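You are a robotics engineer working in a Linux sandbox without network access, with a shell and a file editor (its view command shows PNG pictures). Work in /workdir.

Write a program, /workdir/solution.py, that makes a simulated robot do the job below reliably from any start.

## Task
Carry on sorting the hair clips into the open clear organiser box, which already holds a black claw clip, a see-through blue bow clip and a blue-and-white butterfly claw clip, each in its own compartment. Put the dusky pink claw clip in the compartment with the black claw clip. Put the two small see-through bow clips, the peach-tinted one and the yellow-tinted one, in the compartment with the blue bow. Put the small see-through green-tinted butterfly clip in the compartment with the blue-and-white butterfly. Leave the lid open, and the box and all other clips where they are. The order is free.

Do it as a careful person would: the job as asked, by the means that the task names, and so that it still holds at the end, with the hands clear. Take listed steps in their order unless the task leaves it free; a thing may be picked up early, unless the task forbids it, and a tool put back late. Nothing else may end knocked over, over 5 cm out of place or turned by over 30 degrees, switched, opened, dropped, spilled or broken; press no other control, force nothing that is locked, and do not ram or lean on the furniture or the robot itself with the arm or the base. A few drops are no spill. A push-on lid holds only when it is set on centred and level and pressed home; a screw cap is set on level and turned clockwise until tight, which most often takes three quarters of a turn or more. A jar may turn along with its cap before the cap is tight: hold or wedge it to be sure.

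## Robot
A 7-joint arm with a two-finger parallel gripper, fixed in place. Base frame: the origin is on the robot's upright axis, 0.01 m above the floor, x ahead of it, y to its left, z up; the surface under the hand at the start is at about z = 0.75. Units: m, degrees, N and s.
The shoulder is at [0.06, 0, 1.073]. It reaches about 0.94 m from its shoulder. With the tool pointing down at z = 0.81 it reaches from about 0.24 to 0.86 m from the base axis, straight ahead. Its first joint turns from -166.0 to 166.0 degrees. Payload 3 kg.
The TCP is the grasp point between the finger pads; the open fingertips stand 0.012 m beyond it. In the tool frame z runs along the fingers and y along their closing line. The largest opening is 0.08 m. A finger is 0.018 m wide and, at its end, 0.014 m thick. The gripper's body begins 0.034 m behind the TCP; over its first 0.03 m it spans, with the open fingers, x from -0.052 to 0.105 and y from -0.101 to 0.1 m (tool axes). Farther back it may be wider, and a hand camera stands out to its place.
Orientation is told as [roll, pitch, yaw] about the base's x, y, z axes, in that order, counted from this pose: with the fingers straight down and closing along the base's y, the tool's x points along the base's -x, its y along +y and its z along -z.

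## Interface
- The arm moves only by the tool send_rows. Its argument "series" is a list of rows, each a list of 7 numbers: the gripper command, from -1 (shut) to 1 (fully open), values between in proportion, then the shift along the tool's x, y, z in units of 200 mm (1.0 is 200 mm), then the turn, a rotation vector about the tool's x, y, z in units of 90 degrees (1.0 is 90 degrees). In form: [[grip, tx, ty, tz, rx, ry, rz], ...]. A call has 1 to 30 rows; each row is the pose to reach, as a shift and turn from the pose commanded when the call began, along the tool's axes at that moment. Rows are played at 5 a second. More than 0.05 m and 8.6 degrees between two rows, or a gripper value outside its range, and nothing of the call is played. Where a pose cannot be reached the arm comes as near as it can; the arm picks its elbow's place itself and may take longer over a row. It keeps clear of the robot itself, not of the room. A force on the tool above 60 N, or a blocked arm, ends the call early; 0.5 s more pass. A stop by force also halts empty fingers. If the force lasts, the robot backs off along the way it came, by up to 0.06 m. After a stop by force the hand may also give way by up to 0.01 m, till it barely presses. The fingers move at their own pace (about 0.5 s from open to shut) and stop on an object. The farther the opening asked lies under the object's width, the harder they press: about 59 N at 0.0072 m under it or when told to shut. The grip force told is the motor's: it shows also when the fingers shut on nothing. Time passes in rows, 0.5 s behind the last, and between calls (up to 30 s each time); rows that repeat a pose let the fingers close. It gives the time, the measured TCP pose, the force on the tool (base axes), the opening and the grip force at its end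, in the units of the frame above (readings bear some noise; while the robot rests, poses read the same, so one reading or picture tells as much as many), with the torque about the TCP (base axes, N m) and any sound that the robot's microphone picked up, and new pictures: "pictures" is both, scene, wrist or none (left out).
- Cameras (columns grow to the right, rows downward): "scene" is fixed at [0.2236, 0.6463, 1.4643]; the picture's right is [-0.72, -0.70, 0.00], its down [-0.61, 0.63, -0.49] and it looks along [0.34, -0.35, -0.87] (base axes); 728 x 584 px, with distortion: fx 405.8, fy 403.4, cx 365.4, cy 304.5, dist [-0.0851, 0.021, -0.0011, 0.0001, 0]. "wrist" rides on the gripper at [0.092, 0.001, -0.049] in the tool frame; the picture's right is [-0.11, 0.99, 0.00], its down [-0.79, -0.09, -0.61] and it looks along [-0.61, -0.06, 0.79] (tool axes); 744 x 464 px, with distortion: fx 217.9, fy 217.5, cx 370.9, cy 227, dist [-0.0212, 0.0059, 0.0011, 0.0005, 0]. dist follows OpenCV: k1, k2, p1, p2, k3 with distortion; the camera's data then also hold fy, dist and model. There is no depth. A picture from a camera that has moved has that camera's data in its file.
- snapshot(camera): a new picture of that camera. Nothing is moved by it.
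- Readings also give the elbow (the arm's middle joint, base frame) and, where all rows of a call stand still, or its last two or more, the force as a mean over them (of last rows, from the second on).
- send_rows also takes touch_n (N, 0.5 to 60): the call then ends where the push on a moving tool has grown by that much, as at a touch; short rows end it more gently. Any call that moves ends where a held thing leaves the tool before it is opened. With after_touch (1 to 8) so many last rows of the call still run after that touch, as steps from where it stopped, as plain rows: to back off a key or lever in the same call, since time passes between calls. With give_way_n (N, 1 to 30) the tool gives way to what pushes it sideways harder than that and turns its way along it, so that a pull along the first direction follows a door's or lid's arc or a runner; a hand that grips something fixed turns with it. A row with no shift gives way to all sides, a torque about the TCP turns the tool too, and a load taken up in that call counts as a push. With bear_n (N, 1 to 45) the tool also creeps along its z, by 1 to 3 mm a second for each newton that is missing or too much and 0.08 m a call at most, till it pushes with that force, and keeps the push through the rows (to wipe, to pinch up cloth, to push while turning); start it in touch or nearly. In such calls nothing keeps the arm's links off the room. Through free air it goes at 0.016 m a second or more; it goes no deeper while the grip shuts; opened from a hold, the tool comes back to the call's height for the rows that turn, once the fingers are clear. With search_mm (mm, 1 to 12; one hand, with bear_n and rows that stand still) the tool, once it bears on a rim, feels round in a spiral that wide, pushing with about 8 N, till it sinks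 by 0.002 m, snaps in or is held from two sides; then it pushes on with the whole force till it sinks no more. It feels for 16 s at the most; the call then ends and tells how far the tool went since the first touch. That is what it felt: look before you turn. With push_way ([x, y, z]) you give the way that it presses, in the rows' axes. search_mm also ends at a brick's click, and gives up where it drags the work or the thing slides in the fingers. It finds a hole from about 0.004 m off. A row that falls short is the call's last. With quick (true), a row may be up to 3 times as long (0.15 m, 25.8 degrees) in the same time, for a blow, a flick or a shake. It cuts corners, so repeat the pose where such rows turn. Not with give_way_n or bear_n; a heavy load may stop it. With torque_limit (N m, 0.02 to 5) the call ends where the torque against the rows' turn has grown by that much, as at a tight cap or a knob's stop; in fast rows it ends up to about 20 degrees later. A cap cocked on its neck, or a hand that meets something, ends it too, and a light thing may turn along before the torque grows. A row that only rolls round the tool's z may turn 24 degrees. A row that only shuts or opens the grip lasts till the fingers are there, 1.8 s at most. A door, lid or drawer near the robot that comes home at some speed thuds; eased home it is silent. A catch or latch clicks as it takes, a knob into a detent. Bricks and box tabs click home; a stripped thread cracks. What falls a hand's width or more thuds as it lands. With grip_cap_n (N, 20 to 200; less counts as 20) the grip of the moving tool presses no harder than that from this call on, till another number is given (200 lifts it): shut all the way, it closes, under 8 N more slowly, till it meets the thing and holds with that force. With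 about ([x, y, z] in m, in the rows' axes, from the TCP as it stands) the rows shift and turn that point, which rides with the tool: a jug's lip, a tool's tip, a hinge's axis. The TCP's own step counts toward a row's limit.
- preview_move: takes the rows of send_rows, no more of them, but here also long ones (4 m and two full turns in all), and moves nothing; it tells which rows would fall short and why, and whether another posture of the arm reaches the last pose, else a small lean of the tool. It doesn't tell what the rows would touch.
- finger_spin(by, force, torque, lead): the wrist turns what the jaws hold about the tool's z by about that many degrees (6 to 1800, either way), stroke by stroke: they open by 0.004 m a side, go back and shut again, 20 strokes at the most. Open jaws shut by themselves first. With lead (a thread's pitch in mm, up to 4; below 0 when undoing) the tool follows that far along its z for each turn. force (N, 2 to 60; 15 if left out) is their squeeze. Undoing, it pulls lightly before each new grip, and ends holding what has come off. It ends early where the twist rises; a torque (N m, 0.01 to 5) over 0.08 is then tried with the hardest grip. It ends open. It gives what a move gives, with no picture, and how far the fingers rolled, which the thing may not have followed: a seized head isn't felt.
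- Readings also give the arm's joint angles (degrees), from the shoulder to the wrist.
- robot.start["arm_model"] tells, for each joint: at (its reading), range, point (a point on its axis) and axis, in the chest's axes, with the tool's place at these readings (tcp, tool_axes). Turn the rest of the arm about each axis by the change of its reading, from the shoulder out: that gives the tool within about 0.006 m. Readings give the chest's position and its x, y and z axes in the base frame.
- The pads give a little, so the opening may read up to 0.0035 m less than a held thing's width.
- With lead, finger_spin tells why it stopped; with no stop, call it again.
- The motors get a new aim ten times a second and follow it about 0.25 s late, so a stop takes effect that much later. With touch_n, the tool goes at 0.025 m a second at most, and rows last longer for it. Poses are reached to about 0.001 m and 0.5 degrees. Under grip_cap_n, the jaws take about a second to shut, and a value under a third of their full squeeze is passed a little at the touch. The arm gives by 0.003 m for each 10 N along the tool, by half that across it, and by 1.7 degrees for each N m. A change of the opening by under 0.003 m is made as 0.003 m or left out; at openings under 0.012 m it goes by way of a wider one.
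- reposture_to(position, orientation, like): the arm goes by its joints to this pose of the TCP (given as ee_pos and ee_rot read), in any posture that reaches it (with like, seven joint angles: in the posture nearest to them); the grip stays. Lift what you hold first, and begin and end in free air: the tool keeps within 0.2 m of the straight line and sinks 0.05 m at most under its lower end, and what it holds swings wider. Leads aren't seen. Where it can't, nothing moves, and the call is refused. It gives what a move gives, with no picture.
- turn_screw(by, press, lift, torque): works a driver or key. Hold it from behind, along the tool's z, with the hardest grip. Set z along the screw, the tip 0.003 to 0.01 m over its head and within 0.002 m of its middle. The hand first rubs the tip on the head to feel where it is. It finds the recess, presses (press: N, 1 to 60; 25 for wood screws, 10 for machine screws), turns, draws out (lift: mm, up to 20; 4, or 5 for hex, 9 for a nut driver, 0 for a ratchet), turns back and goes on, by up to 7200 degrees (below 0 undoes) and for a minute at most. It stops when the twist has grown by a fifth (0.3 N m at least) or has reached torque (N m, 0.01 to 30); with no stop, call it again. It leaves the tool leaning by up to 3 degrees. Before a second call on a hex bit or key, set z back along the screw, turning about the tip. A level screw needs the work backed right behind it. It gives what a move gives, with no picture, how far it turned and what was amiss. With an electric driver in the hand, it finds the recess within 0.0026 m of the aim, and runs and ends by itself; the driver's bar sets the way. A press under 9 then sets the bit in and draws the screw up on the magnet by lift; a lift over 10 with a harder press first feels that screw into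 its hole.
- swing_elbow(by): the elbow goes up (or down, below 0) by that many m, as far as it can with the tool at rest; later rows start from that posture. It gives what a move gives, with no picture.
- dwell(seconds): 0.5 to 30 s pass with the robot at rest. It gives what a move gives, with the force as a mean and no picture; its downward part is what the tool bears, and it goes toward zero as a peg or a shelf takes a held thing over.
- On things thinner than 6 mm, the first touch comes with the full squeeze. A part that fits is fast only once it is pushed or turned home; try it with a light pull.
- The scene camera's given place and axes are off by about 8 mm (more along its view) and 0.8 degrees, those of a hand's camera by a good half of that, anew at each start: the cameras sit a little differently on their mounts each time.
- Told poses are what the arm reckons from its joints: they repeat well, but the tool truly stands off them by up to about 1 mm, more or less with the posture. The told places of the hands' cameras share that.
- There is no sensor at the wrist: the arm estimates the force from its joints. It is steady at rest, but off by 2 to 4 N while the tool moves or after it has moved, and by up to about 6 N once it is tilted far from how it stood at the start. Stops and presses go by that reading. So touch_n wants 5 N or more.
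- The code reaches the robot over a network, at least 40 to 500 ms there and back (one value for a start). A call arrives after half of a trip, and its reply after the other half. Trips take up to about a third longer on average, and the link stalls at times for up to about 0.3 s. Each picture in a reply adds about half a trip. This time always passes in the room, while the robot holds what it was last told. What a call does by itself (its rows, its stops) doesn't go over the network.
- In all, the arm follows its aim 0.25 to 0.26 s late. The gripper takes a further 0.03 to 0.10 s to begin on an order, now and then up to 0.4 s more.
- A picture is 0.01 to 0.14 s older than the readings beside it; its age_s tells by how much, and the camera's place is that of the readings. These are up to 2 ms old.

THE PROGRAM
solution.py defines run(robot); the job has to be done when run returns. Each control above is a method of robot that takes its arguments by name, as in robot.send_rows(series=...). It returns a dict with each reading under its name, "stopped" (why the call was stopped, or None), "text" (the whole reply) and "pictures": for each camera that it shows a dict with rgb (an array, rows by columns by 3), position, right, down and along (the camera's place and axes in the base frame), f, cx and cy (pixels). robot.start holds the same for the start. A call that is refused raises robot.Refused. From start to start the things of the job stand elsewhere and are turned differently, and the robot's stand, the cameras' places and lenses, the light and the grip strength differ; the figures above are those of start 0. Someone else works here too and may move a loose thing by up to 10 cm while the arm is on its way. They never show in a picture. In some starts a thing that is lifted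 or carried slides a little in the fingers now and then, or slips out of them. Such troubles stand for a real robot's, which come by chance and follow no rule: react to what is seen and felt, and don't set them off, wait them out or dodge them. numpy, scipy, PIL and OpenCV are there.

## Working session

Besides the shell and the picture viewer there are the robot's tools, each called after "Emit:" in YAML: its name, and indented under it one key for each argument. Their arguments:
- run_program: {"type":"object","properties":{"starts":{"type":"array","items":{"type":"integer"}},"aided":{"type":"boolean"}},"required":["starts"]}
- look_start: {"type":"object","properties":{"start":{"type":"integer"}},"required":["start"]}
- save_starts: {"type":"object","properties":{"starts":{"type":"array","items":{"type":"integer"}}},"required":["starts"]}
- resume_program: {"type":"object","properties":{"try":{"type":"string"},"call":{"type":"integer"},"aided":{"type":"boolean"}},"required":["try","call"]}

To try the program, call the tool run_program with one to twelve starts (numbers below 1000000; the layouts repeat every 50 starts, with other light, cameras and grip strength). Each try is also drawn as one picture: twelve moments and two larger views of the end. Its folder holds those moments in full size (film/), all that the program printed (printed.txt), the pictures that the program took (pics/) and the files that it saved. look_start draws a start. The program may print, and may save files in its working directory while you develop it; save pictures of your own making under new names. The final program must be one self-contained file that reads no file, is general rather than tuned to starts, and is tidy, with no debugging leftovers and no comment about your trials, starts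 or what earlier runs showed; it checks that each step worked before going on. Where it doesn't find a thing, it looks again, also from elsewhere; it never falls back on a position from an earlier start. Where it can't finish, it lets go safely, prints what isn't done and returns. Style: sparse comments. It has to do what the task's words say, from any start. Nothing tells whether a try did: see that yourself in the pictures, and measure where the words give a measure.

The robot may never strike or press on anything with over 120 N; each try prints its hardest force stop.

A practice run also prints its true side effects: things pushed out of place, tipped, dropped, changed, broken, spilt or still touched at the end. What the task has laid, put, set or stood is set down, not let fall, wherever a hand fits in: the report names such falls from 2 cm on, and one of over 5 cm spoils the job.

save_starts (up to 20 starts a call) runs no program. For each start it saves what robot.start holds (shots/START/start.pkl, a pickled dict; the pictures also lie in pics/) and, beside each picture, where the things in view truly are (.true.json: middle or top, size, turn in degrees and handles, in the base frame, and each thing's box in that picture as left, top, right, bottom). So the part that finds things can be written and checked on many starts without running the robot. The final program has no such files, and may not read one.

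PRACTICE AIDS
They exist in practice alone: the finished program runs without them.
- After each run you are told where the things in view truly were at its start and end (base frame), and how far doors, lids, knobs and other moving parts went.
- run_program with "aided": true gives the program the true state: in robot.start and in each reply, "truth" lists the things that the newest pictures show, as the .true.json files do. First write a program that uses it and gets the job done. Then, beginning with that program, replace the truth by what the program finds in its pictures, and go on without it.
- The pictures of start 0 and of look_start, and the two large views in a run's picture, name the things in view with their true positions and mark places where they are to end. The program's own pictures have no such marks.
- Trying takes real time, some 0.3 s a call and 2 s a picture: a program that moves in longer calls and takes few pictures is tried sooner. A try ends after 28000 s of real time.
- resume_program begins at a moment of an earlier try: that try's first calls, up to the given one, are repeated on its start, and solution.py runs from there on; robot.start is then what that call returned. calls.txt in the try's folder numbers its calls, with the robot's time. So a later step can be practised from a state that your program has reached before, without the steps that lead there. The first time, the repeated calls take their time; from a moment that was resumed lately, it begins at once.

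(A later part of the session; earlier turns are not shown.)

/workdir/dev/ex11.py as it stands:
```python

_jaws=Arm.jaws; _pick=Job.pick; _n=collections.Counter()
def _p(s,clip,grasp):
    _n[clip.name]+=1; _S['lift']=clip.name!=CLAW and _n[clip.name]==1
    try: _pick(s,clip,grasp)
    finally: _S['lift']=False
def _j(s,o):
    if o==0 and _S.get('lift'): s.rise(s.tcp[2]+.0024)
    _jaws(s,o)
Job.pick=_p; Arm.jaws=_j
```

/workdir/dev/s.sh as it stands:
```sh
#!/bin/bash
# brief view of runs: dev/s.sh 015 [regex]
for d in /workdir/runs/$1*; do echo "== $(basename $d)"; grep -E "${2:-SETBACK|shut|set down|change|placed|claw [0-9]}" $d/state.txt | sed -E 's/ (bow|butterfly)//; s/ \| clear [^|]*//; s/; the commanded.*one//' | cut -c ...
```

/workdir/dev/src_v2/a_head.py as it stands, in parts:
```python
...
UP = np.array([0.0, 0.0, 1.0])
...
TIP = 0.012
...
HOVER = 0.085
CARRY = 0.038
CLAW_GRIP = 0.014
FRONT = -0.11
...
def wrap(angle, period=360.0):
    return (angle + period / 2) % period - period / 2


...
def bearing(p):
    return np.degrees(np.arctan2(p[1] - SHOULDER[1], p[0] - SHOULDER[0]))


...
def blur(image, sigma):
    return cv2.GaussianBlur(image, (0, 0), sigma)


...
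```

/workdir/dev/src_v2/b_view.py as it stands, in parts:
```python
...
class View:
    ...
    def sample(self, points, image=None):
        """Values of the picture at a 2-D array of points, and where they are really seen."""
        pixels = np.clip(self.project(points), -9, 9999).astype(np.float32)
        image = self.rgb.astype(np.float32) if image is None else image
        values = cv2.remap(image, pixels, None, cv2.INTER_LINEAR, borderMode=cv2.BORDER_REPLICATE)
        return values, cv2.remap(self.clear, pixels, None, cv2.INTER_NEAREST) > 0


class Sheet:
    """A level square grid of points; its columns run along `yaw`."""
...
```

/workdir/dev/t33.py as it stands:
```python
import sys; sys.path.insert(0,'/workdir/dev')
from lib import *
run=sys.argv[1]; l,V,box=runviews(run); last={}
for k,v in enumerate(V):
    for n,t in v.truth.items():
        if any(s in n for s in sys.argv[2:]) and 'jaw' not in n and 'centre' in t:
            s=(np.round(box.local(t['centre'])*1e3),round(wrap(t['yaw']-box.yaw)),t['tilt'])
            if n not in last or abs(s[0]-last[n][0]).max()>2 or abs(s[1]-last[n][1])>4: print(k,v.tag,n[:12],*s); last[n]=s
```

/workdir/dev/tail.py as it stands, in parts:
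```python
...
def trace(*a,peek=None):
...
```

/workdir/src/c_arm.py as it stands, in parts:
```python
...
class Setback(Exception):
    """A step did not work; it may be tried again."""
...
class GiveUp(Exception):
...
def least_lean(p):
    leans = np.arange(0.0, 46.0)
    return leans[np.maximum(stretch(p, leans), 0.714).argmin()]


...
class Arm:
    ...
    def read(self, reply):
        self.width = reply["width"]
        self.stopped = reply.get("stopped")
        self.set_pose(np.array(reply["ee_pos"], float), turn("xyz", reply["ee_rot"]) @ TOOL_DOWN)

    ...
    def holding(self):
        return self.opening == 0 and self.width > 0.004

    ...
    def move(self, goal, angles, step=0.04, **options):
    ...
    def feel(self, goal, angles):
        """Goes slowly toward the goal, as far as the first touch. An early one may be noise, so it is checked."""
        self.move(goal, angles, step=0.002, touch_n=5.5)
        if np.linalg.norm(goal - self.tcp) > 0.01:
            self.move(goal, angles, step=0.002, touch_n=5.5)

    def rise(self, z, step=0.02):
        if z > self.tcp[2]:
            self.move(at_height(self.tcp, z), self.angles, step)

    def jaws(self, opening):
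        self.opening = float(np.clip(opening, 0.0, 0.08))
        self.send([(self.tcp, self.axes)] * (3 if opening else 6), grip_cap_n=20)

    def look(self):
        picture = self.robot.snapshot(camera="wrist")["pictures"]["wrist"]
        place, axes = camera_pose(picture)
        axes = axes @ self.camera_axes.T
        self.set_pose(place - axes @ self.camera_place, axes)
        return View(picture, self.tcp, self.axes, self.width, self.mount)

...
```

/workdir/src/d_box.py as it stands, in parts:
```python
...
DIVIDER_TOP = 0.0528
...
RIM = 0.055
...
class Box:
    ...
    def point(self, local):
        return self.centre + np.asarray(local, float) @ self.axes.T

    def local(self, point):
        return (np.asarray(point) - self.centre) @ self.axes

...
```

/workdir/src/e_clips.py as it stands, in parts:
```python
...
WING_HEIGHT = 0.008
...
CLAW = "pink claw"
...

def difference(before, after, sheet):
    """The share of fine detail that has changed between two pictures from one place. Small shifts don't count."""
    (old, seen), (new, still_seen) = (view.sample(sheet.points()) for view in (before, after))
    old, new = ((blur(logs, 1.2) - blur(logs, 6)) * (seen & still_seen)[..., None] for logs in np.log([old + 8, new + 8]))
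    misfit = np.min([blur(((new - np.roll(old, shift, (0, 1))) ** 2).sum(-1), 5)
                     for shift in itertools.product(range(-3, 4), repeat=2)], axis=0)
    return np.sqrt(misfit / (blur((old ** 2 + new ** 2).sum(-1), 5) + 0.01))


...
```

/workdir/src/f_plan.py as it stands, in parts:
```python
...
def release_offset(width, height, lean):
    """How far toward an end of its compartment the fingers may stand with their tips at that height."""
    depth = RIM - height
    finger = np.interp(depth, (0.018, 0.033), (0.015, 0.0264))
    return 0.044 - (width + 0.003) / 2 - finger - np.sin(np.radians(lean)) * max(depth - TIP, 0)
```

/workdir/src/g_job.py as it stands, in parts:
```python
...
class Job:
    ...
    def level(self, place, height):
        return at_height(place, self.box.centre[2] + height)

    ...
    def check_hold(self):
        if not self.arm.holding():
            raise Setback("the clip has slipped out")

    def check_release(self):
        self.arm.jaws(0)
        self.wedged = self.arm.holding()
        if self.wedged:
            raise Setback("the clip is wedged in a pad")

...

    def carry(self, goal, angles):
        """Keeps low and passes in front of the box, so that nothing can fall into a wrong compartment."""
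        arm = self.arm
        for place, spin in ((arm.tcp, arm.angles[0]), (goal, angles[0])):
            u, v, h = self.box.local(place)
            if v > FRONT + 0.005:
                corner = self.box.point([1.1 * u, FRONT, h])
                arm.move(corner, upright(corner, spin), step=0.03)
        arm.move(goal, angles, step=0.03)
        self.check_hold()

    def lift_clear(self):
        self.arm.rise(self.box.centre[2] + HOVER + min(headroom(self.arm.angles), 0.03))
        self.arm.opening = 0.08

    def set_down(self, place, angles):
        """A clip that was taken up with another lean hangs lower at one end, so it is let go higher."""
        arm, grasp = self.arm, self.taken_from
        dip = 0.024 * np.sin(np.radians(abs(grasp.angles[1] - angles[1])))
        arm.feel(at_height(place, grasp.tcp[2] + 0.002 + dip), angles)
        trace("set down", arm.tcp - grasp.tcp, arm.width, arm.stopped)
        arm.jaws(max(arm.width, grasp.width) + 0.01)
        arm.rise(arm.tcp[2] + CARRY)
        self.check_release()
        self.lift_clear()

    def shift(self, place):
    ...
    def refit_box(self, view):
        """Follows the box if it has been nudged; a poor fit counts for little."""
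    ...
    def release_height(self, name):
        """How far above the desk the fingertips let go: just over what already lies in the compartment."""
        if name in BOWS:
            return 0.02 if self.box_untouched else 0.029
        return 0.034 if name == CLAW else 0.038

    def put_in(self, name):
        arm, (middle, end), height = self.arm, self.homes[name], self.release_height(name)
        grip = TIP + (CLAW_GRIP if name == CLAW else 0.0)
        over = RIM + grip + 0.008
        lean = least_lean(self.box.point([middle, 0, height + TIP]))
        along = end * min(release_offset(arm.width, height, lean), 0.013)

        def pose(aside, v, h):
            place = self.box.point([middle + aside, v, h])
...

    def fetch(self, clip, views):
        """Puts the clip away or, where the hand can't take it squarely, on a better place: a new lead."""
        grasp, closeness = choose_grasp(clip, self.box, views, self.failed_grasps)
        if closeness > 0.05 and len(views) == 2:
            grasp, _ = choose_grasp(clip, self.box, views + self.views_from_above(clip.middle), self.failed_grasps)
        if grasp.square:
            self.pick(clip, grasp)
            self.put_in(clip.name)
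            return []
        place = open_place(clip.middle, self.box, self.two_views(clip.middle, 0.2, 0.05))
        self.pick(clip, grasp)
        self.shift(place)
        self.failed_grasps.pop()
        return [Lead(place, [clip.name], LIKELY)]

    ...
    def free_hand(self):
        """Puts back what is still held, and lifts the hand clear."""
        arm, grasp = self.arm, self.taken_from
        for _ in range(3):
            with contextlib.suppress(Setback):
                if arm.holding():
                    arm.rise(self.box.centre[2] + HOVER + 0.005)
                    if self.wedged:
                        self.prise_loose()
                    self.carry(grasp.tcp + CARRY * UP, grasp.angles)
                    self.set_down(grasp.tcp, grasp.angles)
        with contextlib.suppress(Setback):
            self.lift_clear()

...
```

```bash
cd /workdir && dev/s.sh 021 "SETBACK|shut|lowered \[|prised|folded|set down|placed|refit|grasp" | sed -E 's/the force on the tool changed.*got//' | cut -c1-130
```

```text
== 021_start104
  59 p16 grasp ((1 (-24 -0 0) 0.0381 True 0))
  78 p16 shut peach 0.0255 0.0241 | inhand [-1.  0.  7.] y-8 t0
  87 p18 refit [-0.0001 -0.0001 0.0001] -0.08695 0.8
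  97 p20 placed peach| blue  -19 18 11 y-3 t0 | peach -20 -5 66 y-7 t4
 100 p21 SETBACK the clip is wedged in a pad [-0.0191 -0.0032 0.0745]
 111 p21 lowered [-0.0189 -0.0743 0.0568] None | inhand [-2. 19.  9.] y-3 t6| peach -21 -93 48 y-3 t6
 119 p22 lowered [-0.0196 -0.0754 0.0579] None | inhand [-1. 24. -4.] y-3 t63| peach -18 -52 62 y178 t63
 121 p23 prised | inhand [-1. 18.  4.] y-3 t19
 125 p24 folded 0.0224 | inhand [-2. -1.  4.] y-2 t18
 134 p25 set down [-0.0004 0.0012 0.0022] 0.0224 None
 152 p25 lowered [-0.0190 -0.0749 0.0569] None | inhand [-2. 18.  4.] y-2 t18| peach -21 -93 53 y-2 t18
 160 p26 lowered [-0.0192 -0.0747 0.0581] None | inhand [-1. 21. -2.] y-3 t50| peach -18 -54 60 y177 t50
 161 p27 prised | inhand [-1. 19.  4.] y-4 t20
 165 p28 folded 0.0227 | inhand [-1. -1.  4.] y-3 t20
 175 p29 set down [-0.0002 -0.0011 0.0018] 0.0224 None
 193 p29 lowered [-0.0187 -0.0746 0.0573] None | inhand [-1. 19.  4.] y-3 t19| peach -20 -93 53 y-3 t19
 201 p30 lowered [-0.0193 -0.0752 0.0570] None | inhand [-1. 21. -2.] y-3 t48| peach -18 -54 59 y177 t48
 203 p31 prised | inhand [-1. 18.  3.] y-4 t19
 207 p32 folded 0.0227 | inhand [-1. -1.  4.] y-3 t19
 217 p33 set down [0.0000 0.0000 0.0020] 0.0224 None
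 242 p39 grasp ((3 (24 -0 0) 0.03765 True 0.007456))
 256 p39 shut yellow 0.0143 0.02365 | inhand [ 2.  0. 10.] y-0 t43
 259 p40 SETBACK the clip does not sit right in the fingers [-0.2926 -0.1049 0.0187]
 266 p42 grasp ((69 (151 16 -9) 0.03408 False 5.454e-05))
 287 p44 shut green 0.014 0.02008 | inhand [-2. -0. 10.] y1 t41
 295 p45 set down [-0.0700 -0.0062 0.0031] 0.014 None
 322 p51 grasp ((1 (148 -0 0) 0.03408 True 0))
 337 p51 shut green 0.0207 0.02008 | inhand [ 1. -0.  5.] y-1 t0
 347 p53 refit [0.0008 -0.0120 0.0013] -0.09038 0.4667
 355 p55 placed green| blue  -20 22 16 y-9 t27 | green 57 -11 10 y-3 t0
 360 p56 refit [-0.0003 0.0037 0.0006] -0.3539 0.6667
 481 p88 grasp ((0 (36 -0 0) 0.05049 True 0))
 490 p88 shut pink claw 0.0358 0.03649 | inhand [ 1. -1. 20.] y-5 t104
 500 p90 refit [-0.0004 0.0022 0.0002] 0.03004 0.8235
 510 p92 placed pink claw| blue  -20 19 16 y-9 t27 | pink  -92 -8 15 y89 t108
 514 p93 refit [-0.0003 -0.0001 -0.0002] -0.03855 0.9412
 584 p111 grasp ((32 (122 -0 0) 0.0419 True 0.07735))
 594 p113 grasp ((6 (122 -0 0) 0.0419 True 0.01396))
 604 p113 shut peach 0.0288 0.0279 | inhand [0. 0. 7.] y1 t35
 611 p115 refit [0.0002 -0.0001 0.0000] 0.1495 0.8947
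 620 p117 placed peach| blue  -20 19 16 y-6 t28 | peach -23 -16 9 y-58 t35
 625 p118 refit [-0.0001 -0.0002 -0.0001] -0.03365 0.8947
 631 p120 grasp ((134 (132 -0 0) 0.0449 True 0.324))
 639 p122 grasp ((3 (132 -0 0) 0.0449 True 0.005877))
 650 p122 shut yellow 0.0308 0.0309 | inhand [ 1. -0.  6.] y-21 t36
 659 p124 refit [-0.0001 -0.0002 0.0000] -0.05831 0.9
 668 p126 placed yellow| blue  -19 21 16 y4 t28 | yello -18 -5 17 y-107 t30
 673 p127 refit [0.0000 -0.0003 0.0003] 0.07314 0.75
== 021_start117
  54 p17 grasp ((0 (91 -0 0) 0.0381 True 0))
  67 p17 shut peach 0.0238 0.0241 | inhand [-0.  0.  8.] y0 t0
  73 p19 refit [0.0000 0.0001 0.0001] -0.03193 1
  82 p21 placed peach| blue  -19 18 10 y-3 t0 | peach -19 -2 67 y-179 t1
  88 p22 SETBACK the clip is wedged in a pad [-0.0191 -0.0042 0.0752]
  98 p22 lowered [-0.0192 -0.0738 0.0577] None | inhand [ -1. -24.  -4.] y1 t78| peach -20 -50 62 y-179 t78
 106 p23 lowered [-0.0187 -0.0752 0.0565] None | inhand [ -8. -15.  51.] y17 t178| blue  -21 16 16 y-5 t31 | peach -11 -90 5 y-163
 107 p24 prised | inhand [ -9. -15.  80.] y17 t178
 111 p25 folded 0 | inhand [ -8. -15.  80.] y17 t178
 116 p28 grasp ((142 (155 19 -9) 0.04281 False 0.02376))
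 138 p30 shut peach 0.0291 0.02881 | inhand [-4.  1. 10.] y24 t178
 146 p31 set down [-0.1077 0.0609 0.0011] 0.0291 None
 158 p33 grasp ((0 (92 -0 0) 0.03804 True 0))
 172 p33 shut peach 0.0238 0.02404 | inhand [1. 1. 8.] y1 t176
 178 p35 refit [-0.0001 -0.0017 -0.0003] 0.2218 0.9444
 185 p37 placed peach| blue  -20 19 15 y-9 t29 | peach -19 -10 7 y-6 t177
 189 p38 refit [-0.0001 -0.0005 -0.0003] 0.07375 1
 196 p40 grasp ((96 (174 45 -6) 0.03765 False 0))
 216 p42 shut yellow 0.0238 0.02365 | inhand [-1. -0. 14.] y-0 t0
 224 p43 set down [-0.0915 -0.0903 0.0096] 0.0232 None
 236 p45 grasp ((1 (-3 -0 0) 0.03765 True 0))
 249 p45 shut yellow 0.0235 0.02365 | inhand [0. 1. 6.] y-0 t0
 257 p47 refit [-0.0001 -0.0002 -0.0005] -0.03307 1
 265 p49 placed yellow| blue  -20 20 15 y-9 t29 | yello -17 -29 10 y170 t44
 269 p50 refit [-0.0001 0.0004 -0.0002] -0.1093 1
 316 p62 grasp ((0 (49 -0 0) 0.03418 True 0))
 329 p62 shut green 0.0207 0.02018 | inhand [-0. -0.  8.] y0 t0
 337 p64 refit [0.0012 0.0003 0.0012] -0.1027 0.8667
 344 p66 placed green| blue  -21 19 15 y-9 t29 | green 57 -11 67 y179 t0
 346 p67 SETBACK the clip is wedged in a pad [0.0563 -0.0136 0.0748]
 356 p67 lowered [0.0571 -0.0758 0.0566] None | inhand [  1. -25.  -3.] y-2 t74 | green 58 -51 60 y178 t74
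 364 p68 lowered [0.0558 -0.0750 0.0566] None | inhand [ 2. 47. 50.] y-21 t177 | green 54 -28 7 y-111 t177
 365 p69 prised | inhand [ 2. 47. 78.] y-21 t177
 369 p70 folded 0 | inhand [ 2. 47. 78.] y-21 t177
 400 p83 grasp ((0 (38 -0 0) 0.05075 True 0))
 410 p83 shut pink claw 0.0358 0.03675 | inhand [ 2. -1. 20.] y-4 t104
 414 p84 SETBACK the clip has slipped out [-0.1375 -0.1098 0.0643]
 426 p88 grasp ((0 (51 -0 0) 0.04984 True 0))
 434 p88 shut pink claw 0.0358 0.03584 | inhand [ 3. -0. 21.] y-6 t104
 440 p90 refit [-0.0000 -0.0031 -0.0000] -0.9223 0.9412
 449 p92 placed pink claw| blue  -20 18 15 y-9 t28 | pink  -92 -15 9 y82 t104
 452 p93 refit [-0.0000 0.0004 -0.0002] 0.08765 0.9412
== 021_start129
  70 p17 grasp ((1 (-18 -0 0) 0.03765 True 0))
  86 p17 shut yellow 0.0235 0.02365 | inhand [1. 1. 8.] y-0 t0
  92 p18 SETBACK the clip has slipped out [-0.1499 -0.1777 0.0499]
 101 p20 grasp ((4 (-105 -0 0) 0.0381 True 0.005126))
 118 p20 shut peach 0.024 0.0241 | inhand [-0. -1.  7.] y-0 t1
 129 p22 refit [0.0002 -0.0003 -0.0002] -0.03443 0.8571
 141 p24 placed peach| blue  -20 18 10 y-3 t0 | peach -19 -3 68 y179 t0
 149 p25 SETBACK the clip is wedged in a pad [-0.0185 -0.0043 0.0753]
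 162 p25 lowered [-0.0186 -0.0737 0.0592] None | inhand [  0. -20.  -0.] y-1 t41| blue  -20 18 10 y-3 t1 | peach -18 -53 60 y179 t
 171 p26 lowered [-0.0183 -0.0747 0.0576] None | inhand [  1. -19.   4.] y-1 t16| blue  -21 17 16 y-5 t31 | peach -19 -93 54 y-1 t
 173 p27 prised | inhand [  2. -18.   4.] y-1 t16
 179 p28 folded 0.0225 | inhand [ 1. -1.  5.] y0 t17
 190 p29 set down [0.0006 -0.0003 0.0021] 0.0215 None
 212 p29 lowered [-0.0190 -0.0751 0.0585] None | inhand [ -0. -21.  -2.] y-0 t52| blue  -21 16 16 y-5 t31 | peach -19 -54 61 y-180
 221 p30 lowered [-0.0190 -0.0751 0.0568] None | inhand [  1. -18.   5.] y-1 t14| blue  -22 15 16 y-5 t31 | peach -20 -93 52 y-1 t
 223 p31 prised | inhand [  1. -18.   4.] y-1 t14
 228 p32 folded 0.0232 | inhand [2. 0. 5.] y-1 t13
 239 p33 set down [0.0003 -0.0002 0.0019] 0.023 None
 261 p33 lowered [-0.0191 -0.0750 0.0572] None | inhand [ -0. -22.  -3.] y-1 t54| blue  -22 15 16 y-5 t31 | peach -19 -53 60 y179 
 270 p34 lowered [-0.0188 -0.0746 0.0568] None | inhand [  2. -19.   4.] y-1 t16| blue  -22 15 16 y-5 t31 | peach -20 -93 53 y-1 t
 272 p35 prised | inhand [  2. -18.   4.] y-1 t15
 277 p36 folded 0.0232 | inhand [ 2. -0.  5.] y-1 t14
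 288 p37 set down [0.0003 0.0004 0.0013] 0.023 None
 317 p43 grasp ((17 (20 -0 0) 0.0439 True 0.03953))
 333 p43 shut green 0.031 0.0299 | inhand [-7.  1.  8.] y-2 t1
 342 p45 refit [-0.0012 -0.0034 -0.0010] 0.4475 0.625
 351 p47 placed green| blue  -23 16 15 y-5 t30 | green 48 -22 56 y-93 t53
 358 p48 refit [0.0004 -0.0002 0.0021] -1.037 0.6471
 440 p66 grasp ((0 (53 -0 0) 0.03759 True 0))
 456 p66 shut yellow 0.0232 0.02359 | inhand [-2.  1.  8.] y1 t171
 464 p67 SETBACK the clip has slipped out [-0.0187 -0.0109 0.0751]
 556 p87 grasp ((278 (1 -0 0) 0.03759 True 0.6007))
 575 p89 grasp ((233 (1 -0 0) 0.03759 True 0.508))
 585 p89 SETBACK the fingers met something on the way down [-0.0075 -0.1381 0.0205]
 653 p105 grasp ((227 (10 -0 0) 0.03759 True 0.3302))
 670 p107 grasp ((210 (10 -0 0) 0.03759 True 0.3))
 680 p107 SETBACK the fingers met something on the way down [-0.0051 -0.1399 0.0207]
 747 p123 grasp ((224 (13 -0 0) 0.03759 True 0.3147))
 765 p125 grasp ((216 (13 -0 0) 0.03759 True 0.3058))
 778 p125 shut yellow 0.0175 0.02359 | inhand [ 2. -2. 12.] y-2 t151
 786 p127 refit [-0.0014 -0.0021 -0.0004] 0.3306 0.8696
 796 p129 placed yellow| blue  -19 18 15 y-5 t30 | yello -17 -8 65 y0 t149
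 800 p130 SETBACK the clip is wedged in a pad [-0.0189 -0.0126 0.0751]
 813 p130 lowered [-0.0190 -0.0756 0.0565] None | inhand [  1. -23.   5.] y1 t94| blue  -20 9 15 y-6 t27 | yello -18 -52 52 y1 t94
 822 p131 lowered [-0.0187 -0.0743 0.0574] None | inhand [  3. -26.  11.] y1 t150| blue  -20 9 15 y-6 t27 | yello -21 -100 47 y-17
 825 p132 prised | inhand [  3. -26.  11.] y1 t150
 830 p133 folded 0.015 | inhand [ 3. -3. 11.] y0 t150
 840 p134 set down [0.0000 -0.0001 0.0022] 0.015 None
 981 p160 grasp ((2 (42 -0 0) 0.05078 True 0.004508))
 993 p160 shut pink claw 0.036 0.03678 | inhand [ 1.  0. 21.] y-4 t104
1003 p162 refit [0.0008 -0.0028 0.0001] 0.555 0.7368
1015 p164 placed pink claw| blue  -21 10 15 y-6 t27 | pink  -93 -12 21 y90 t97
1020 p165 refit [-0.0002 -0.0039 0.0000] 0.3235 0.6842
```

```bash
cd /workdir && python3 - <<'E'
def sub(fn,a,b):
    s=open(fn).read(); assert s.count(a)==1,(fn,a,s.count(a)); open(fn,'w').write(s.replace(a,b))
def between(fn,a,b,new):
    s=open(fn).read(); i=s.index(a); j=s.index(b,i) if b else len(s); open(fn,'w').write(s[:i]+new+s[j:])
f='src/g_job.py'
between(f,'    def check_release','    def carry','''    def let_go(self, opening, z):
        """Opens, rises, and shuts again: a wing can wedge in a pad's groove and come along."""
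        self.arm.jaws(opening)
        self.arm.rise(z, step=0.01)
        self.arm.jaws(0)
        self.wedged = self.arm.holding()

''')
sub(f,'''        arm.jaws(max(arm.width, grasp.width) + 0.01)
        arm.rise(arm.tcp[2] + CARRY)
        self.check_release()
        self.lift_clear()
''','''        self.let_go(max(arm.width, grasp.width) + 0.01, arm.tcp[2] + CARRY)
        if self.wedged:
            self.put_in(self.in_hand)
        self.lift_clear()
''')
between(f,'    def put_in','    def fetch','''    def box_pose(self, u, v, h, lean):
        """A pose in the box's frame at which the fingers close along the compartments."""
        place = self.box.point([u, v, h])
        return place, np.array([90 + wrap(self.box.yaw - bearing(place) - 90, 180), lean, 0.0])

    def strip_off(self, middle, turned):
        """Levers a wedged clip off on the front rim; it stays in the compartment with the finger that held it."""
        arm = self.arm
        place, angles = self.box_pose(middle, -0.069, RIM - 0.013, least_lean(self.box.point([middle, -0.069, TIP])))
        arm.move(self.level(place, HOVER), angles - [turned, 0, 0])
        arm.jaws(0.05)
        arm.move(place, angles - [turned, 0, 0], step=0.002, touch_n=25)
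        trace("lowered", self.box.local(arm.tcp), arm.stopped, peek=self.in_hand)
        self.let_go(0.066, self.box.centre[2] + HOVER)
        trace("placed", arm.width, peek=self.in_hand)

    def put_in(self, name):
        arm, (middle, end), height = self.arm, self.homes[name], self.release_height(name)
        grip = TIP + (CLAW_GRIP if name == CLAW else 0.0)
        over = RIM + grip + (0.018 if self.wedged else 0.008)
        lean = least_lean(self.box.point([middle, 0, height + TIP]))
        along = end * min(release_offset(arm.width, height, lean), 0.013)

        def look_in():
            arm.move(*self.box_pose(middle, along, over, lean), step=0.03)
            view = arm.look()
            self.refit_box(view)
            return view.sample(Sheet(self.box.point([middle, 0.016 * end, WING_HEIGHT]), 0.05, 0.001, self.box.yaw).points())

        self.carry(*self.box_pose(middle, FRONT, grip + CARRY, lean))
        arm.rise(self.box.centre[2] + over)
        self.box_untouched = False
        before = look_in()
        if not self.wedged:
            for aside in (0.0, 0.003, -0.003, 0.006, -0.006):
                arm.move(*self.box_pose(middle + aside, along, over, lean), step=0.01)
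                self.check_hold()
                arm.feel(*self.box_pose(middle + aside, along, height + TIP, lean))
                trace("lowered", name, self.box.local(arm.tcp) - [middle, 0, TIP], arm.width, arm.stopped, peek=name)
                depth = DIVIDER_TOP + grip - self.box.local(arm.tcp)[2]
                if depth > (0.02 if name == CLAW else 0.01) or not arm.holding():
                    break
                arm.rise(self.box.centre[2] + over)
            else:
                raise Setback("the clip does not go in")
            self.let_go(arm.width + 0.0033, self.box.centre[2] + over)
        for turned in (0, 180, 0, 180):
            if self.wedged:
                look_in()
                self.strip_off(middle, turned)
        if self.wedged:
            raise GiveUp("a clip stays wedged in a pad")
        arm.jaws(0.03)
        look_in()
        after = look_in()
        trace("placed", name, peek=name)
        self.lift_clear()
        trace("change", difference(before, after)[26:75, 42:59].max())
        if difference(before, after)[26:75, 42:59].max() < 0.42:
            raise Setback("the clip does not show in its compartment")
        self.left.remove(name)
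        self.failed_grasps.clear()

''')
between(f,'''        for _ in range(3):
            with contextlib''','''        with contextlib.suppress(Setback):
            self.lift_clear()''','''        with contextlib.suppress(Setback):
            if arm.holding():
                arm.rise(self.box.centre[2] + HOVER + 0.005)
                self.carry(grasp.tcp + CARRY * UP, grasp.angles)
                self.set_down(grasp.tcp, grasp.angles)
''')
f='src/e_clips.py'
between(f,'def difference(',None,'''def difference(before, after):
    """The share of fine detail that has changed between two samples of a sheet. Small shifts don't count."""
    seen = (before[1] & after[1])[..., None]
    old, new = ((blur(logs, 1.2) - blur(logs, 6)) * seen for logs in np.log([before[0] + 8, after[0] + 8]))
    misfit = np.min([blur(((new - np.roll(old, shift, (0, 1))) ** 2).sum(-1), 5)
                     for shift in itertools.product(range(-3, 4), repeat=2)], axis=0)
    return np.sqrt(misfit / (blur((old ** 2 + new ** 2).sum(-1), 5) + 0.01))


def new_things(views_before, views_after, centre):
    """Places that have changed as seen from every side, the plainest first."""
    points = Sheet(centre, 0.2, 0.001).points()
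    changes = [difference(old.sample(points), new.sample(points)) for old, new in zip(views_before, views_after)]
    change = blur(np.min(changes, axis=0), 4)
    peaks = (change == ndimage.maximum_filter(change, 25)) & (change > 0.25)
    trace("new things", np.sort(change[peaks])[::-1][:6])
    return points[peaks][np.argsort(-change[peaks])]
''')
E
./build.sh dev dev/ex11.py; cd dev; python3 t33.py 021_start129 "yellow bow" "black flat" frosted flower; sed -n '/^ 464/,/^ 585/p;/^ 840/,/^ 981/p' ../runs/021_start129/state.txt | grep -v lead | cut -c1-120
```

```text
1193 solution.py
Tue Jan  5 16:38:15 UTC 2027
0 find_box yellow bow h [-284. -240.    6.] 105 0
1 find_box black flat h [  -3. -127.    1.] 34 0
2 measure_box frosted flat [  39. -106.    1.] -38 0
6 do lilac flower [  49. -139.   12.] 100 6
18 inspect yellow bow h [-191. -169.    4.] 166 171
67 inspect yellow bow h [  -7. -136.    7.] -80 159
89 inspect yellow bow h [  -6. -136.    8.] -75 158
125 peek shut yellow bow h [  -1. -135.    9.] -73 151
125 peek shut black flat h [   7. -122.    1.] 36 2
125 peek shut frosted flat [  43. -103.    1.] -43 1
126 put_in yellow bow h [-16.  -5.  65.] 0 147
127 peek lowered yellow bow h [-18.  -8.  31.] 0 147
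128 put_in yellow bow h [-17.  -6.  65.] 0 149
130 peek lowered yellow bow h [-18. -50.  52.] 1 94
131 peek lowered yellow bow h [-22. -98.  47.] -179 150
132 peek prised yellow bow h [-22. -99.  74.] -179 150
133 peek folded yellow bow h [-22. -76.  74.] 180 150
134 inspect yellow bow h [   2. -136.    8.] -72 155
 464 p67 SETBACK the clip has slipped out [-0.0187 -0.0109 0.0751]
 474 p69 match [0.6882 0.3518 0.7622] ((0.236 pea up) (0.2217 pea ti) (0.209 yel fl))
 484 p71 match [0.7851 0.0980 0.8387] ((0.2296 gre fl) (0.2228 gre up) (0.216 pea up))
 493 p73 new things [0.7654 0.5999 0.5179 0.5118 0.4926 0.3639]
 508 p77 match [0.8518 0.2475 0.7622] ((0.2856 gre fl) (0.2384 gre up) (0.2248 gre ti))
 518 p79 match [0.6646 0.0854 0.7622] ((0.3347 pea ti) (0.3271 yel ti) (0.3105 yel fl))
 526 p81 match [0.6366 0.0574 0.7622] ((0.3609 pea fl) (0.358 pea ti) (0.3448 yel ti))
 536 p83 match [0.6176 0.2184 0.7622] ((0.2105 gre up) (0.2018 pea up) (0.1883 pea ti))
 546 p85 match [0.6716 -0.0236 0.7622] ((0.3093 pea ti) (0.3073 pea up) (0.2916 pea fl))
 556 p87 match [0.6646 0.0854 0.7622] ((0.3157 yel fl) (0.2662 yel ti) (0.2367 yel up))
 556 p87 match [0.6646 0.0854 0.7622] ((0.337 yel fl) (0.2731 yel ti) (0.2591 pea fl))
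 556 p87 match [0.6646 0.0854 0.7622] ((0.341 yel fl) (0.3095 pea fl) (0.3023 yel ti))
 556 p87 match [0.6646 0.0854 0.7622] ((0.3392 yel fl) (0.32 pea fl) (0.3014 yel ti))
 556 p87 grasp ((278 (1 -0 0) 0.03759 True 0.6007))
 575 p89 grasp ((233 (1 -0 0) 0.03759 True 0.508))
 585 p89 down yellow bow [-0.0001 0.0005 0.0085]
 840 p134 set down [0.0000 -0.0001 0.0022] 0.015 None
 854 p136 match [0.6583 0.0794 0.8395] ((0.343 yel ti) (0.3092 gre ti) (0.3061 gre fl))
 864 p138 new things [0.8888 0.8601 0.8140 0.7636 0.7407 0.7345]
 876 p142 match [0.6856 0.0464 0.7622] ((0.388 pea ti) (0.348 pea up) (0.343 pea fl))
 886 p144 match [0.6566 0.0794 0.7622] ((0.3036 gre fl) (0.3032 yel ti) (0.3025 yel fl))
 895 p146 match [0.6176 0.2184 0.7622] ((0.1983 gre up) (0.1953 gre ti) (0.1852 gre fl))
 906 p148 match [0.5276 -0.0236 0.7622] ((0.3696 pea ti) (0.3494 pea up) (0.294 pea fl))
 915 p150 match [0.6856 0.0464 0.7622] ((0.3392 pea fl) (0.336 pea ti) (0.3197 pea up))
 915 p150 match [0.6856 0.0464 0.7622] ((0.3328 pea ti) (0.3184 pea up) (0.286 pea fl))
 915 p150 match [0.6856 0.0464 0.7622] ((0.2987 pea ti) (0.2739 pea fl) (0.2726 pea up))
 915 p150 match [0.6856 0.0464 0.7622] ((0.2908 pea ti) (0.2785 pea fl) (0.2638 pea up))
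 935 p152 match [0.6176 0.2184 0.7622] ((0.1903 gre ti) (0.186 yel up) (0.183 pea up))
 946 p154 match [0.6706 -0.0326 0.7622] ((0.3159 pea ti) (0.3093 pea fl) (0.2928 gre ti))
 956 p156 match [0.6176 0.2184 0.7622] ((0.1542 yel up) (0.1472 pea ti) (0.1464 pea up))
 956 p156 match [0.6176 0.2184 0.7622] ((0.1436 gre ti) (0.1412 pea ti) (0.1371 yel up))
 956 p156 match [0.6176 0.2184 0.7622] ((0.1462 yel up) (0.1434 gre ti) (0.1425 pea up))
 956 p156 match [0.6176 0.2184 0.7622] ((0.1415 gre ti) (0.1408 yel up) (0.1405 pea ti))
 975 p158 claw 152 0.04209 0.03484 17 -0.5372
 981 p160 claw 152 0.03628 0.03267 17 -0.5003
```

Emit:
run_program:
  starts: [104,124,129]
  aided: true

```text
start 104: the program ran to its end; ended at 359 s after 197 calls; force stops 0; side effects: peach bow hair clip was let fall 4 cm into its place; green butterfly hair clip was let fall 4 cm into its place; picture: runs/022_start104/film.png
truly, at the start (base frame, m): pink claw hair clip middle [0.731, 0.358, 0.758], turned -31.0 degrees; organiser box first compartment top [0.76, 0.234, 0.755], turned -80.0 degrees; peach bow hair clip middle [0.647, 0.336, 0.759], turned 176.0 degrees; organiser box third compartment top [0.773, 0.16, 0.755], turned -80.0 degrees; green butterfly hair clip middle [0.738, 0.488, 0.759], turned 5.0 degrees; organiser box fifth compartment top [0.786, 0.086, 0.755], turned -80.0 degrees; yellow bow hair clip middle [0.621, 0.411, 0.759], turned -119.0 degrees; white plush rabbit middle [0.59, -0.041, 0.769]; pink plush hair clip jaw middle [0.682, -0.037, 0.786], turned to -0.0 degrees (shut 0.0, open 24.0); pink plush hair clip middle [0.686, -0.037, 0.782], turned -5.0 degrees; pink flat hair clip jaw middle [0.608, 0.06, 0.764], turned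 to -0.0 degrees (shut 0.0, open 26.0); blue flat hair clip jaw middle [0.604, 0.053, 0.758], turned to -0.0 degrees (shut 0.0, open 26.0); pink flat hair clip middle [0.602, 0.064, 0.759], turned 148.0 degrees; blue flat hair clip middle [0.596, 0.054, 0.753], turned 170.0 degrees; silver bow hair clip middle [0.526, 0.096, 0.759], turned -68.0 degrees; pink plush middle [0.691, -0.027, 0.765]
truly, at the end (base frame, m): pink claw hair clip middle [0.74, 0.228, 0.761], turned 5.0 degrees; organiser box first compartment top [0.752, 0.233, 0.755], turned -79.0 degrees; peach bow hair clip middle [0.733, 0.156, 0.761], turned 104.0 degrees; organiser box third compartment top [0.766, 0.159, 0.755], turned -79.0 degrees; organiser box fifth compartment top [0.78, 0.085, 0.755], turned -79.0 degrees; yellow bow hair clip middle [0.763, 0.161, 0.76], turned 37.0 degrees; pink claw hair clip jaw middle [0.74, 0.231, 0.775], turned to -0.0 degrees (shut 0.0, open 52.0); black claw hair clip jaw middle [0.775, 0.237, 0.77], turned to -0.0 degrees (shut 0.0, open 52.0); black claw hair clip middle [0.773, 0.237, 0.761], turned -81.0 degrees; blue bow hair clip middle [0.784, 0.164, 0.768], turned -88.0 degrees; yellow bow hair clip jaw middle [0.764, 0.161, 0.766], turned to -0.0 degrees (shut 0.0, open 24.0); clear organiser box middle [0.766, 0.14, 0.78], turned -79.0 degrees; yellow box handle middle [0.848, 0.156, 0.783], turned to 0.3 degrees (shut 0.0, open 90.0); black flat hair clip jaw middle [0.642, 0.179, 0.762], turned to -0.0 degrees (shut 0.0, open 26.0); organiser box lid middle [0.872, 0.16, 0.784], turned to 194.0 degrees (shut 0.0, open 194.0); black flat hair clip middle [0.645, 0.172, 0.759], turned -47.0 degrees
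truly, parts that move: pink plush hair clip jaw turns from 0 (shut) to 24 (open) degrees: -0 at the start, -0 to -0 on the way, -0 at the end; pink flat hair clip jaw turns from 0 (shut) to 26 (open) degrees: -0 at the start, -0 to -0 on the way, -0 at the end; blue flat hair clip jaw turns from 0 (shut) to 26 (open) degrees: -0 at the start, -0 to -0 on the way, -0 at the end; pink basket left handle turns from 0 (shut) to 100 (open) degrees: -0 at the start, -0 to -0 on the way, -0 at the end; stapler arm turns from 0 (shut) to 9 (open) degrees: -0 at the start, -0 to -0 on the way, -0 at the end; pink claw hair clip jaw turns from 0 (shut) to 52 (open) degrees: -0 at the start, -0 to -0 on the way, -0 at the end; black flat hair clip jaw turns from 0 (shut) to 26 (open) degrees: -0 at the start, -0 to -0 on the way, -0 at the end; black claw hair clip jaw turns from 0 (shut) to 52 (open) degrees: -0 at the start, -0 to -0 on the way, -0 at the end

start 124: the program ran to its end; ended at 333 s after 204 calls; force stops 0; side effects: green butterfly hair clip was let fall 3 cm into its place; picture: runs/022_start124/film.png
truly, at the start (base frame, m): pink claw hair clip middle [0.674, 0.353, 0.769], turned -20.0 degrees; organiser box first compartment top [0.743, 0.238, 0.766], turned -92.0 degrees; peach bow hair clip middle [0.507, 0.212, 0.77], turned 10.0 degrees; organiser box third compartment top [0.74, 0.163, 0.766], turned -92.0 degrees; green butterfly hair clip middle [0.691, 0.559, 0.77], turned 16.0 degrees; organiser box fifth compartment top [0.738, 0.088, 0.766], turned -92.0 degrees; yellow bow hair clip middle [0.736, 0.575, 0.77], turned -96.0 degrees; cream spotted bow hair clip middle [0.527, 0.127, 0.772], turned -6.0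 degrees; silver bow hair clip middle [0.556, 0.066, 0.77], turned -35.0 degrees; pink bear hair clip middle [0.556, 0.157, 0.771], turned -94.0 degrees; long pale pink hair clip middle [0.574, 0.135, 0.769], turned -4.0 degrees; white plush rabbit middle [0.564, -0.039, 0.78]; pink flat hair clip jaw middle [0.604, 0.08, 0.775], turned to -0.0 degrees (shut 0.0, open 26.0); lilac flower hair clip middle [0.603, 0.132, 0.776], turned 7.0 degrees; pink flat hair clip middle [0.598, 0.084, 0.77], turned 140.0 degrees; blue flat hair clip jaw middle [0.598, 0.074, 0.769], turned to -0.0 degrees (shut 0.0, open 26.0)
truly, at the end (base frame, m): pink claw hair clip middle [0.724, 0.237, 0.772], turned -3.0 degrees; organiser box first compartment top [0.737, 0.238, 0.766], turned -91.0 degrees; peach bow hair clip middle [0.7, 0.164, 0.772], turned 92.0 degrees; organiser box third compartment top [0.736, 0.164, 0.766], turned -91.0 degrees; green butterfly hair clip middle [0.712, 0.094, 0.774], turned -25.0 degrees; organiser box fifth compartment top [0.734, 0.089, 0.766], turned -91.0 degrees; yellow bow hair clip middle [0.726, 0.165, 0.773], turned -98.0 degrees; pink claw hair clip jaw middle [0.723, 0.24, 0.786], turned to -0.0 degrees (shut 0.0, open 52.0); black claw hair clip jaw middle [0.762, 0.238, 0.781], turned to -0.0 degrees (shut 0.0, open 52.0); black claw hair clip middle [0.76, 0.238, 0.772], turned -93.0 degrees; blue bow hair clip middle [0.754, 0.165, 0.779], turned -100.0 degrees; clear organiser box middle [0.732, 0.145, 0.791], turned -91.0 degrees; yellow box handle middle [0.815, 0.143, 0.794], turned to 0.3 degrees (shut 0.0, open 90.0); organiser box lid middle [0.84, 0.142, 0.795], turned to 194.0 degrees (shut 0.0, open 194.0); blue butterfly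 claw hair clip jaw middle [0.749, 0.088, 0.79], turned to -0.0 degrees (shut 0.0, open 52.0); frosted flat hair clip jaw middle [0.636, 0.158, 0.769], turned to -0.0 degrees (shut 0.0, open 26.0)
truly, parts that move: pink flat hair clip jaw turns from 0 (shut) to 26 (open) degrees: -0 at the start, -0 to -0 on the way, -0 at the end; blue flat hair clip jaw turns from 0 (shut) to 26 (open) degrees: -0 at the start, -0 to -0 on the way, -0 at the end; black flat hair clip jaw turns from 0 (shut) to 26 (open) degrees: -0 at the start, -0 to -0 on the way, -0 at the end; frosted flat hair clip jaw turns from 0 (shut) to 26 (open) degrees: -0 at the start, -0 to -0 on the way, -0 at the end; blue butterfly claw hair clip jaw turns from 0 (shut) to 52 (open) degrees: -0 at the start, -0 to -0 on the way, -0 at the end; yellow box handle turns from 0 (shut) to 90 (open) degrees: 0.2 at the start, 0.2 to 0.3 on the way, 0.3 at the end; organiser box lid turns from 0 (shut) to 194 (open) degrees: 194 at the start, 194 to 194 on the way, 194 at the end; black claw hair clip jaw turns from 0 (shut) to 52 (open) degrees: -0 at the start, -0 to -0 on the way, -0 at the end
Trying again: the fingers shut on nothing

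start 129: the program ran to its end; ended at 408 s after 197 calls; force stops 0; side effects: green butterfly hair clip was let fall 4 cm into its place; picture: runs/022_start129/film.png
truly, at the start (base frame, m): pink claw hair clip middle [0.705, 0.238, 0.76], turned -32.0 degrees; organiser box first compartment top [0.795, 0.174, 0.756], turned -88.0 degrees; peach bow hair clip middle [0.781, 0.23, 0.76], turned -88.0 degrees; organiser box third compartment top [0.797, 0.099, 0.756], turned -88.0 degrees; green butterfly hair clip middle [0.605, 0.233, 0.76], turned 129.0 degrees; organiser box fifth compartment top [0.799, 0.024, 0.756], turned -88.0 degrees; yellow bow hair clip middle [0.542, 0.355, 0.76], turned 17.0 degrees
truly, at the end (base frame, m): pink claw hair clip middle [0.782, 0.172, 0.763], turned -5.0 degrees; organiser box first compartment top [0.789, 0.174, 0.756], turned -90.0 degrees; peach bow hair clip middle [0.758, 0.099, 0.763], turned 69.0 degrees; organiser box third compartment top [0.79, 0.099, 0.756], turned -90.0 degrees; green butterfly hair clip middle [0.771, 0.028, 0.764], turned -4.0 degrees; organiser box fifth compartment top [0.79, 0.024, 0.756], turned -90.0 degrees; yellow bow hair clip middle [0.784, 0.098, 0.763], turned 48.0 degrees; pink claw hair clip jaw middle [0.782, 0.174, 0.776], turned to -0.0 degrees (shut 0.0, open 52.0); black claw hair clip jaw middle [0.822, 0.174, 0.771], turned to -0.0 degrees (shut 0.0, open 52.0); black claw hair clip middle [0.819, 0.174, 0.762], turned -90.0 degrees; blue bow hair clip middle [0.807, 0.1, 0.769], turned -97.0 degrees; clear organiser box middle [0.786, 0.08, 0.781], turned -90.0 degrees; yellow box handle middle [0.869, 0.08, 0.785], turned to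 0.4 degrees (shut 0.0, open 90.0); organiser box lid middle [0.894, 0.08, 0.785], turned to 194.0 degrees (shut 0.0, open 194.0); blue butterfly claw hair clip jaw middle [0.805, 0.023, 0.78], turned to -0.0 degrees (shut 0.0, open 52.0); blue butterfly claw hair clip middle [0.805, 0.023, 0.766], turned -110.0 degrees
truly, parts that move: yellow bow hair clip jaw turns from 0 (shut) to 24 (open) degrees: -0 at the start, -0 to -0 on the way, -0 at the end; clear shell hair clip jaw turns from 0 (shut) to 24 (open) degrees: -0 at the start, -0 to -0 on the way, -0 at the end; pink claw hair clip jaw turns from 0 (shut) to 52 (open) degrees: -0 at the start, -0 to -0 on the way, -0 at the end; black flat hair clip jaw turns from 0 (shut) to 26 (open) degrees: -0 at the start, -0 to -0 on the way, -0 at the end; black claw hair clip jaw turns from 0 (shut) to 52 (open) degrees: -0 at the start, -0 to -0 on the way, -0 at the end; blue butterfly claw hair clip jaw turns from 0 (shut) to 52 (open) degrees: -0 at the start, -0 to -0 on the way, -0 at the end; yellow box handle turns from 0 (shut) to 90 (open) degrees: 0.3 at the start, 0.3 to 0.4 on the way, 0.4 at the end; organiser box lid turns from 0 (shut) to 194 (open) degrees: 194 at the start, 194 to 194 on the way, 194 at the end
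Trying again: the fingers shut on nothing
```

```bash
cd /workdir; dev/s.sh 022 "SETBACK|lowered \[|placed 0|change" | sed -E 's/the force on the tool changed.*got//; s/\| blue[^|]*//; s/\| inhand[^|]*//' | cut -c1-110
```

```text
== 022_start104
 110 p20 lowered [-0.0183 -0.0683 0.0421] None | peach -18 -45 54 y-179 t119
 118 p21 placed 0| peach -21 -39 9 y-180 t35
 124 p25 change 0.7146
 183 p31 lowered [-0.0191 -0.0687 0.0422] None | yello -20 -82 34 y-0 t1
 193 p32 placed 0.023| yello -19 -68 77 y-0 t2
 205 p34 lowered [-0.0192 -0.0689 0.0421] None | yello -19 -49 57 y-177 t98
 213 p35 placed 0| yello -19 -49 57 y-177 t98
 220 p39 change 0.9268
 309 p52 change 0.8671
 356 p62 change 0.884
== 022_start124
  87 p18 lowered [-0.0187 -0.0689 0.0416] None | peach -19 -44 55 y-179 t120
  95 p19 placed 0| peach -22 -41 19 y-176 t80
 100 p23 change 0.5945
 126 p28 SETBACK the fingers shut on nothing [-0.4132 -0.0574 0.0167]
 212 p41 change 0.8106
 288 p59 change 0.7653
 331 p69 change 0.8618
== 022_start129
  89 p18 SETBACK the fingers shut on nothing [-0.2816 -0.2464 0.0136]
 158 p24 lowered [-0.0185 -0.0694 0.0422] None | peach -20 -47 54 y-180 t115
 168 p25 placed 0| peach -21 -35 9 y159 t35
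 177 p29 change 0.8792
 278 p45 lowered [0.0564 -0.0695 0.0419] None | green 55 -47 54 y179 t133
 288 p46 placed 0.0008| green 50 -25 10 y84 t48
 296 p50 change 0.8622
 350 p58 change 0.8094
 404 p68 change 0.8568
```

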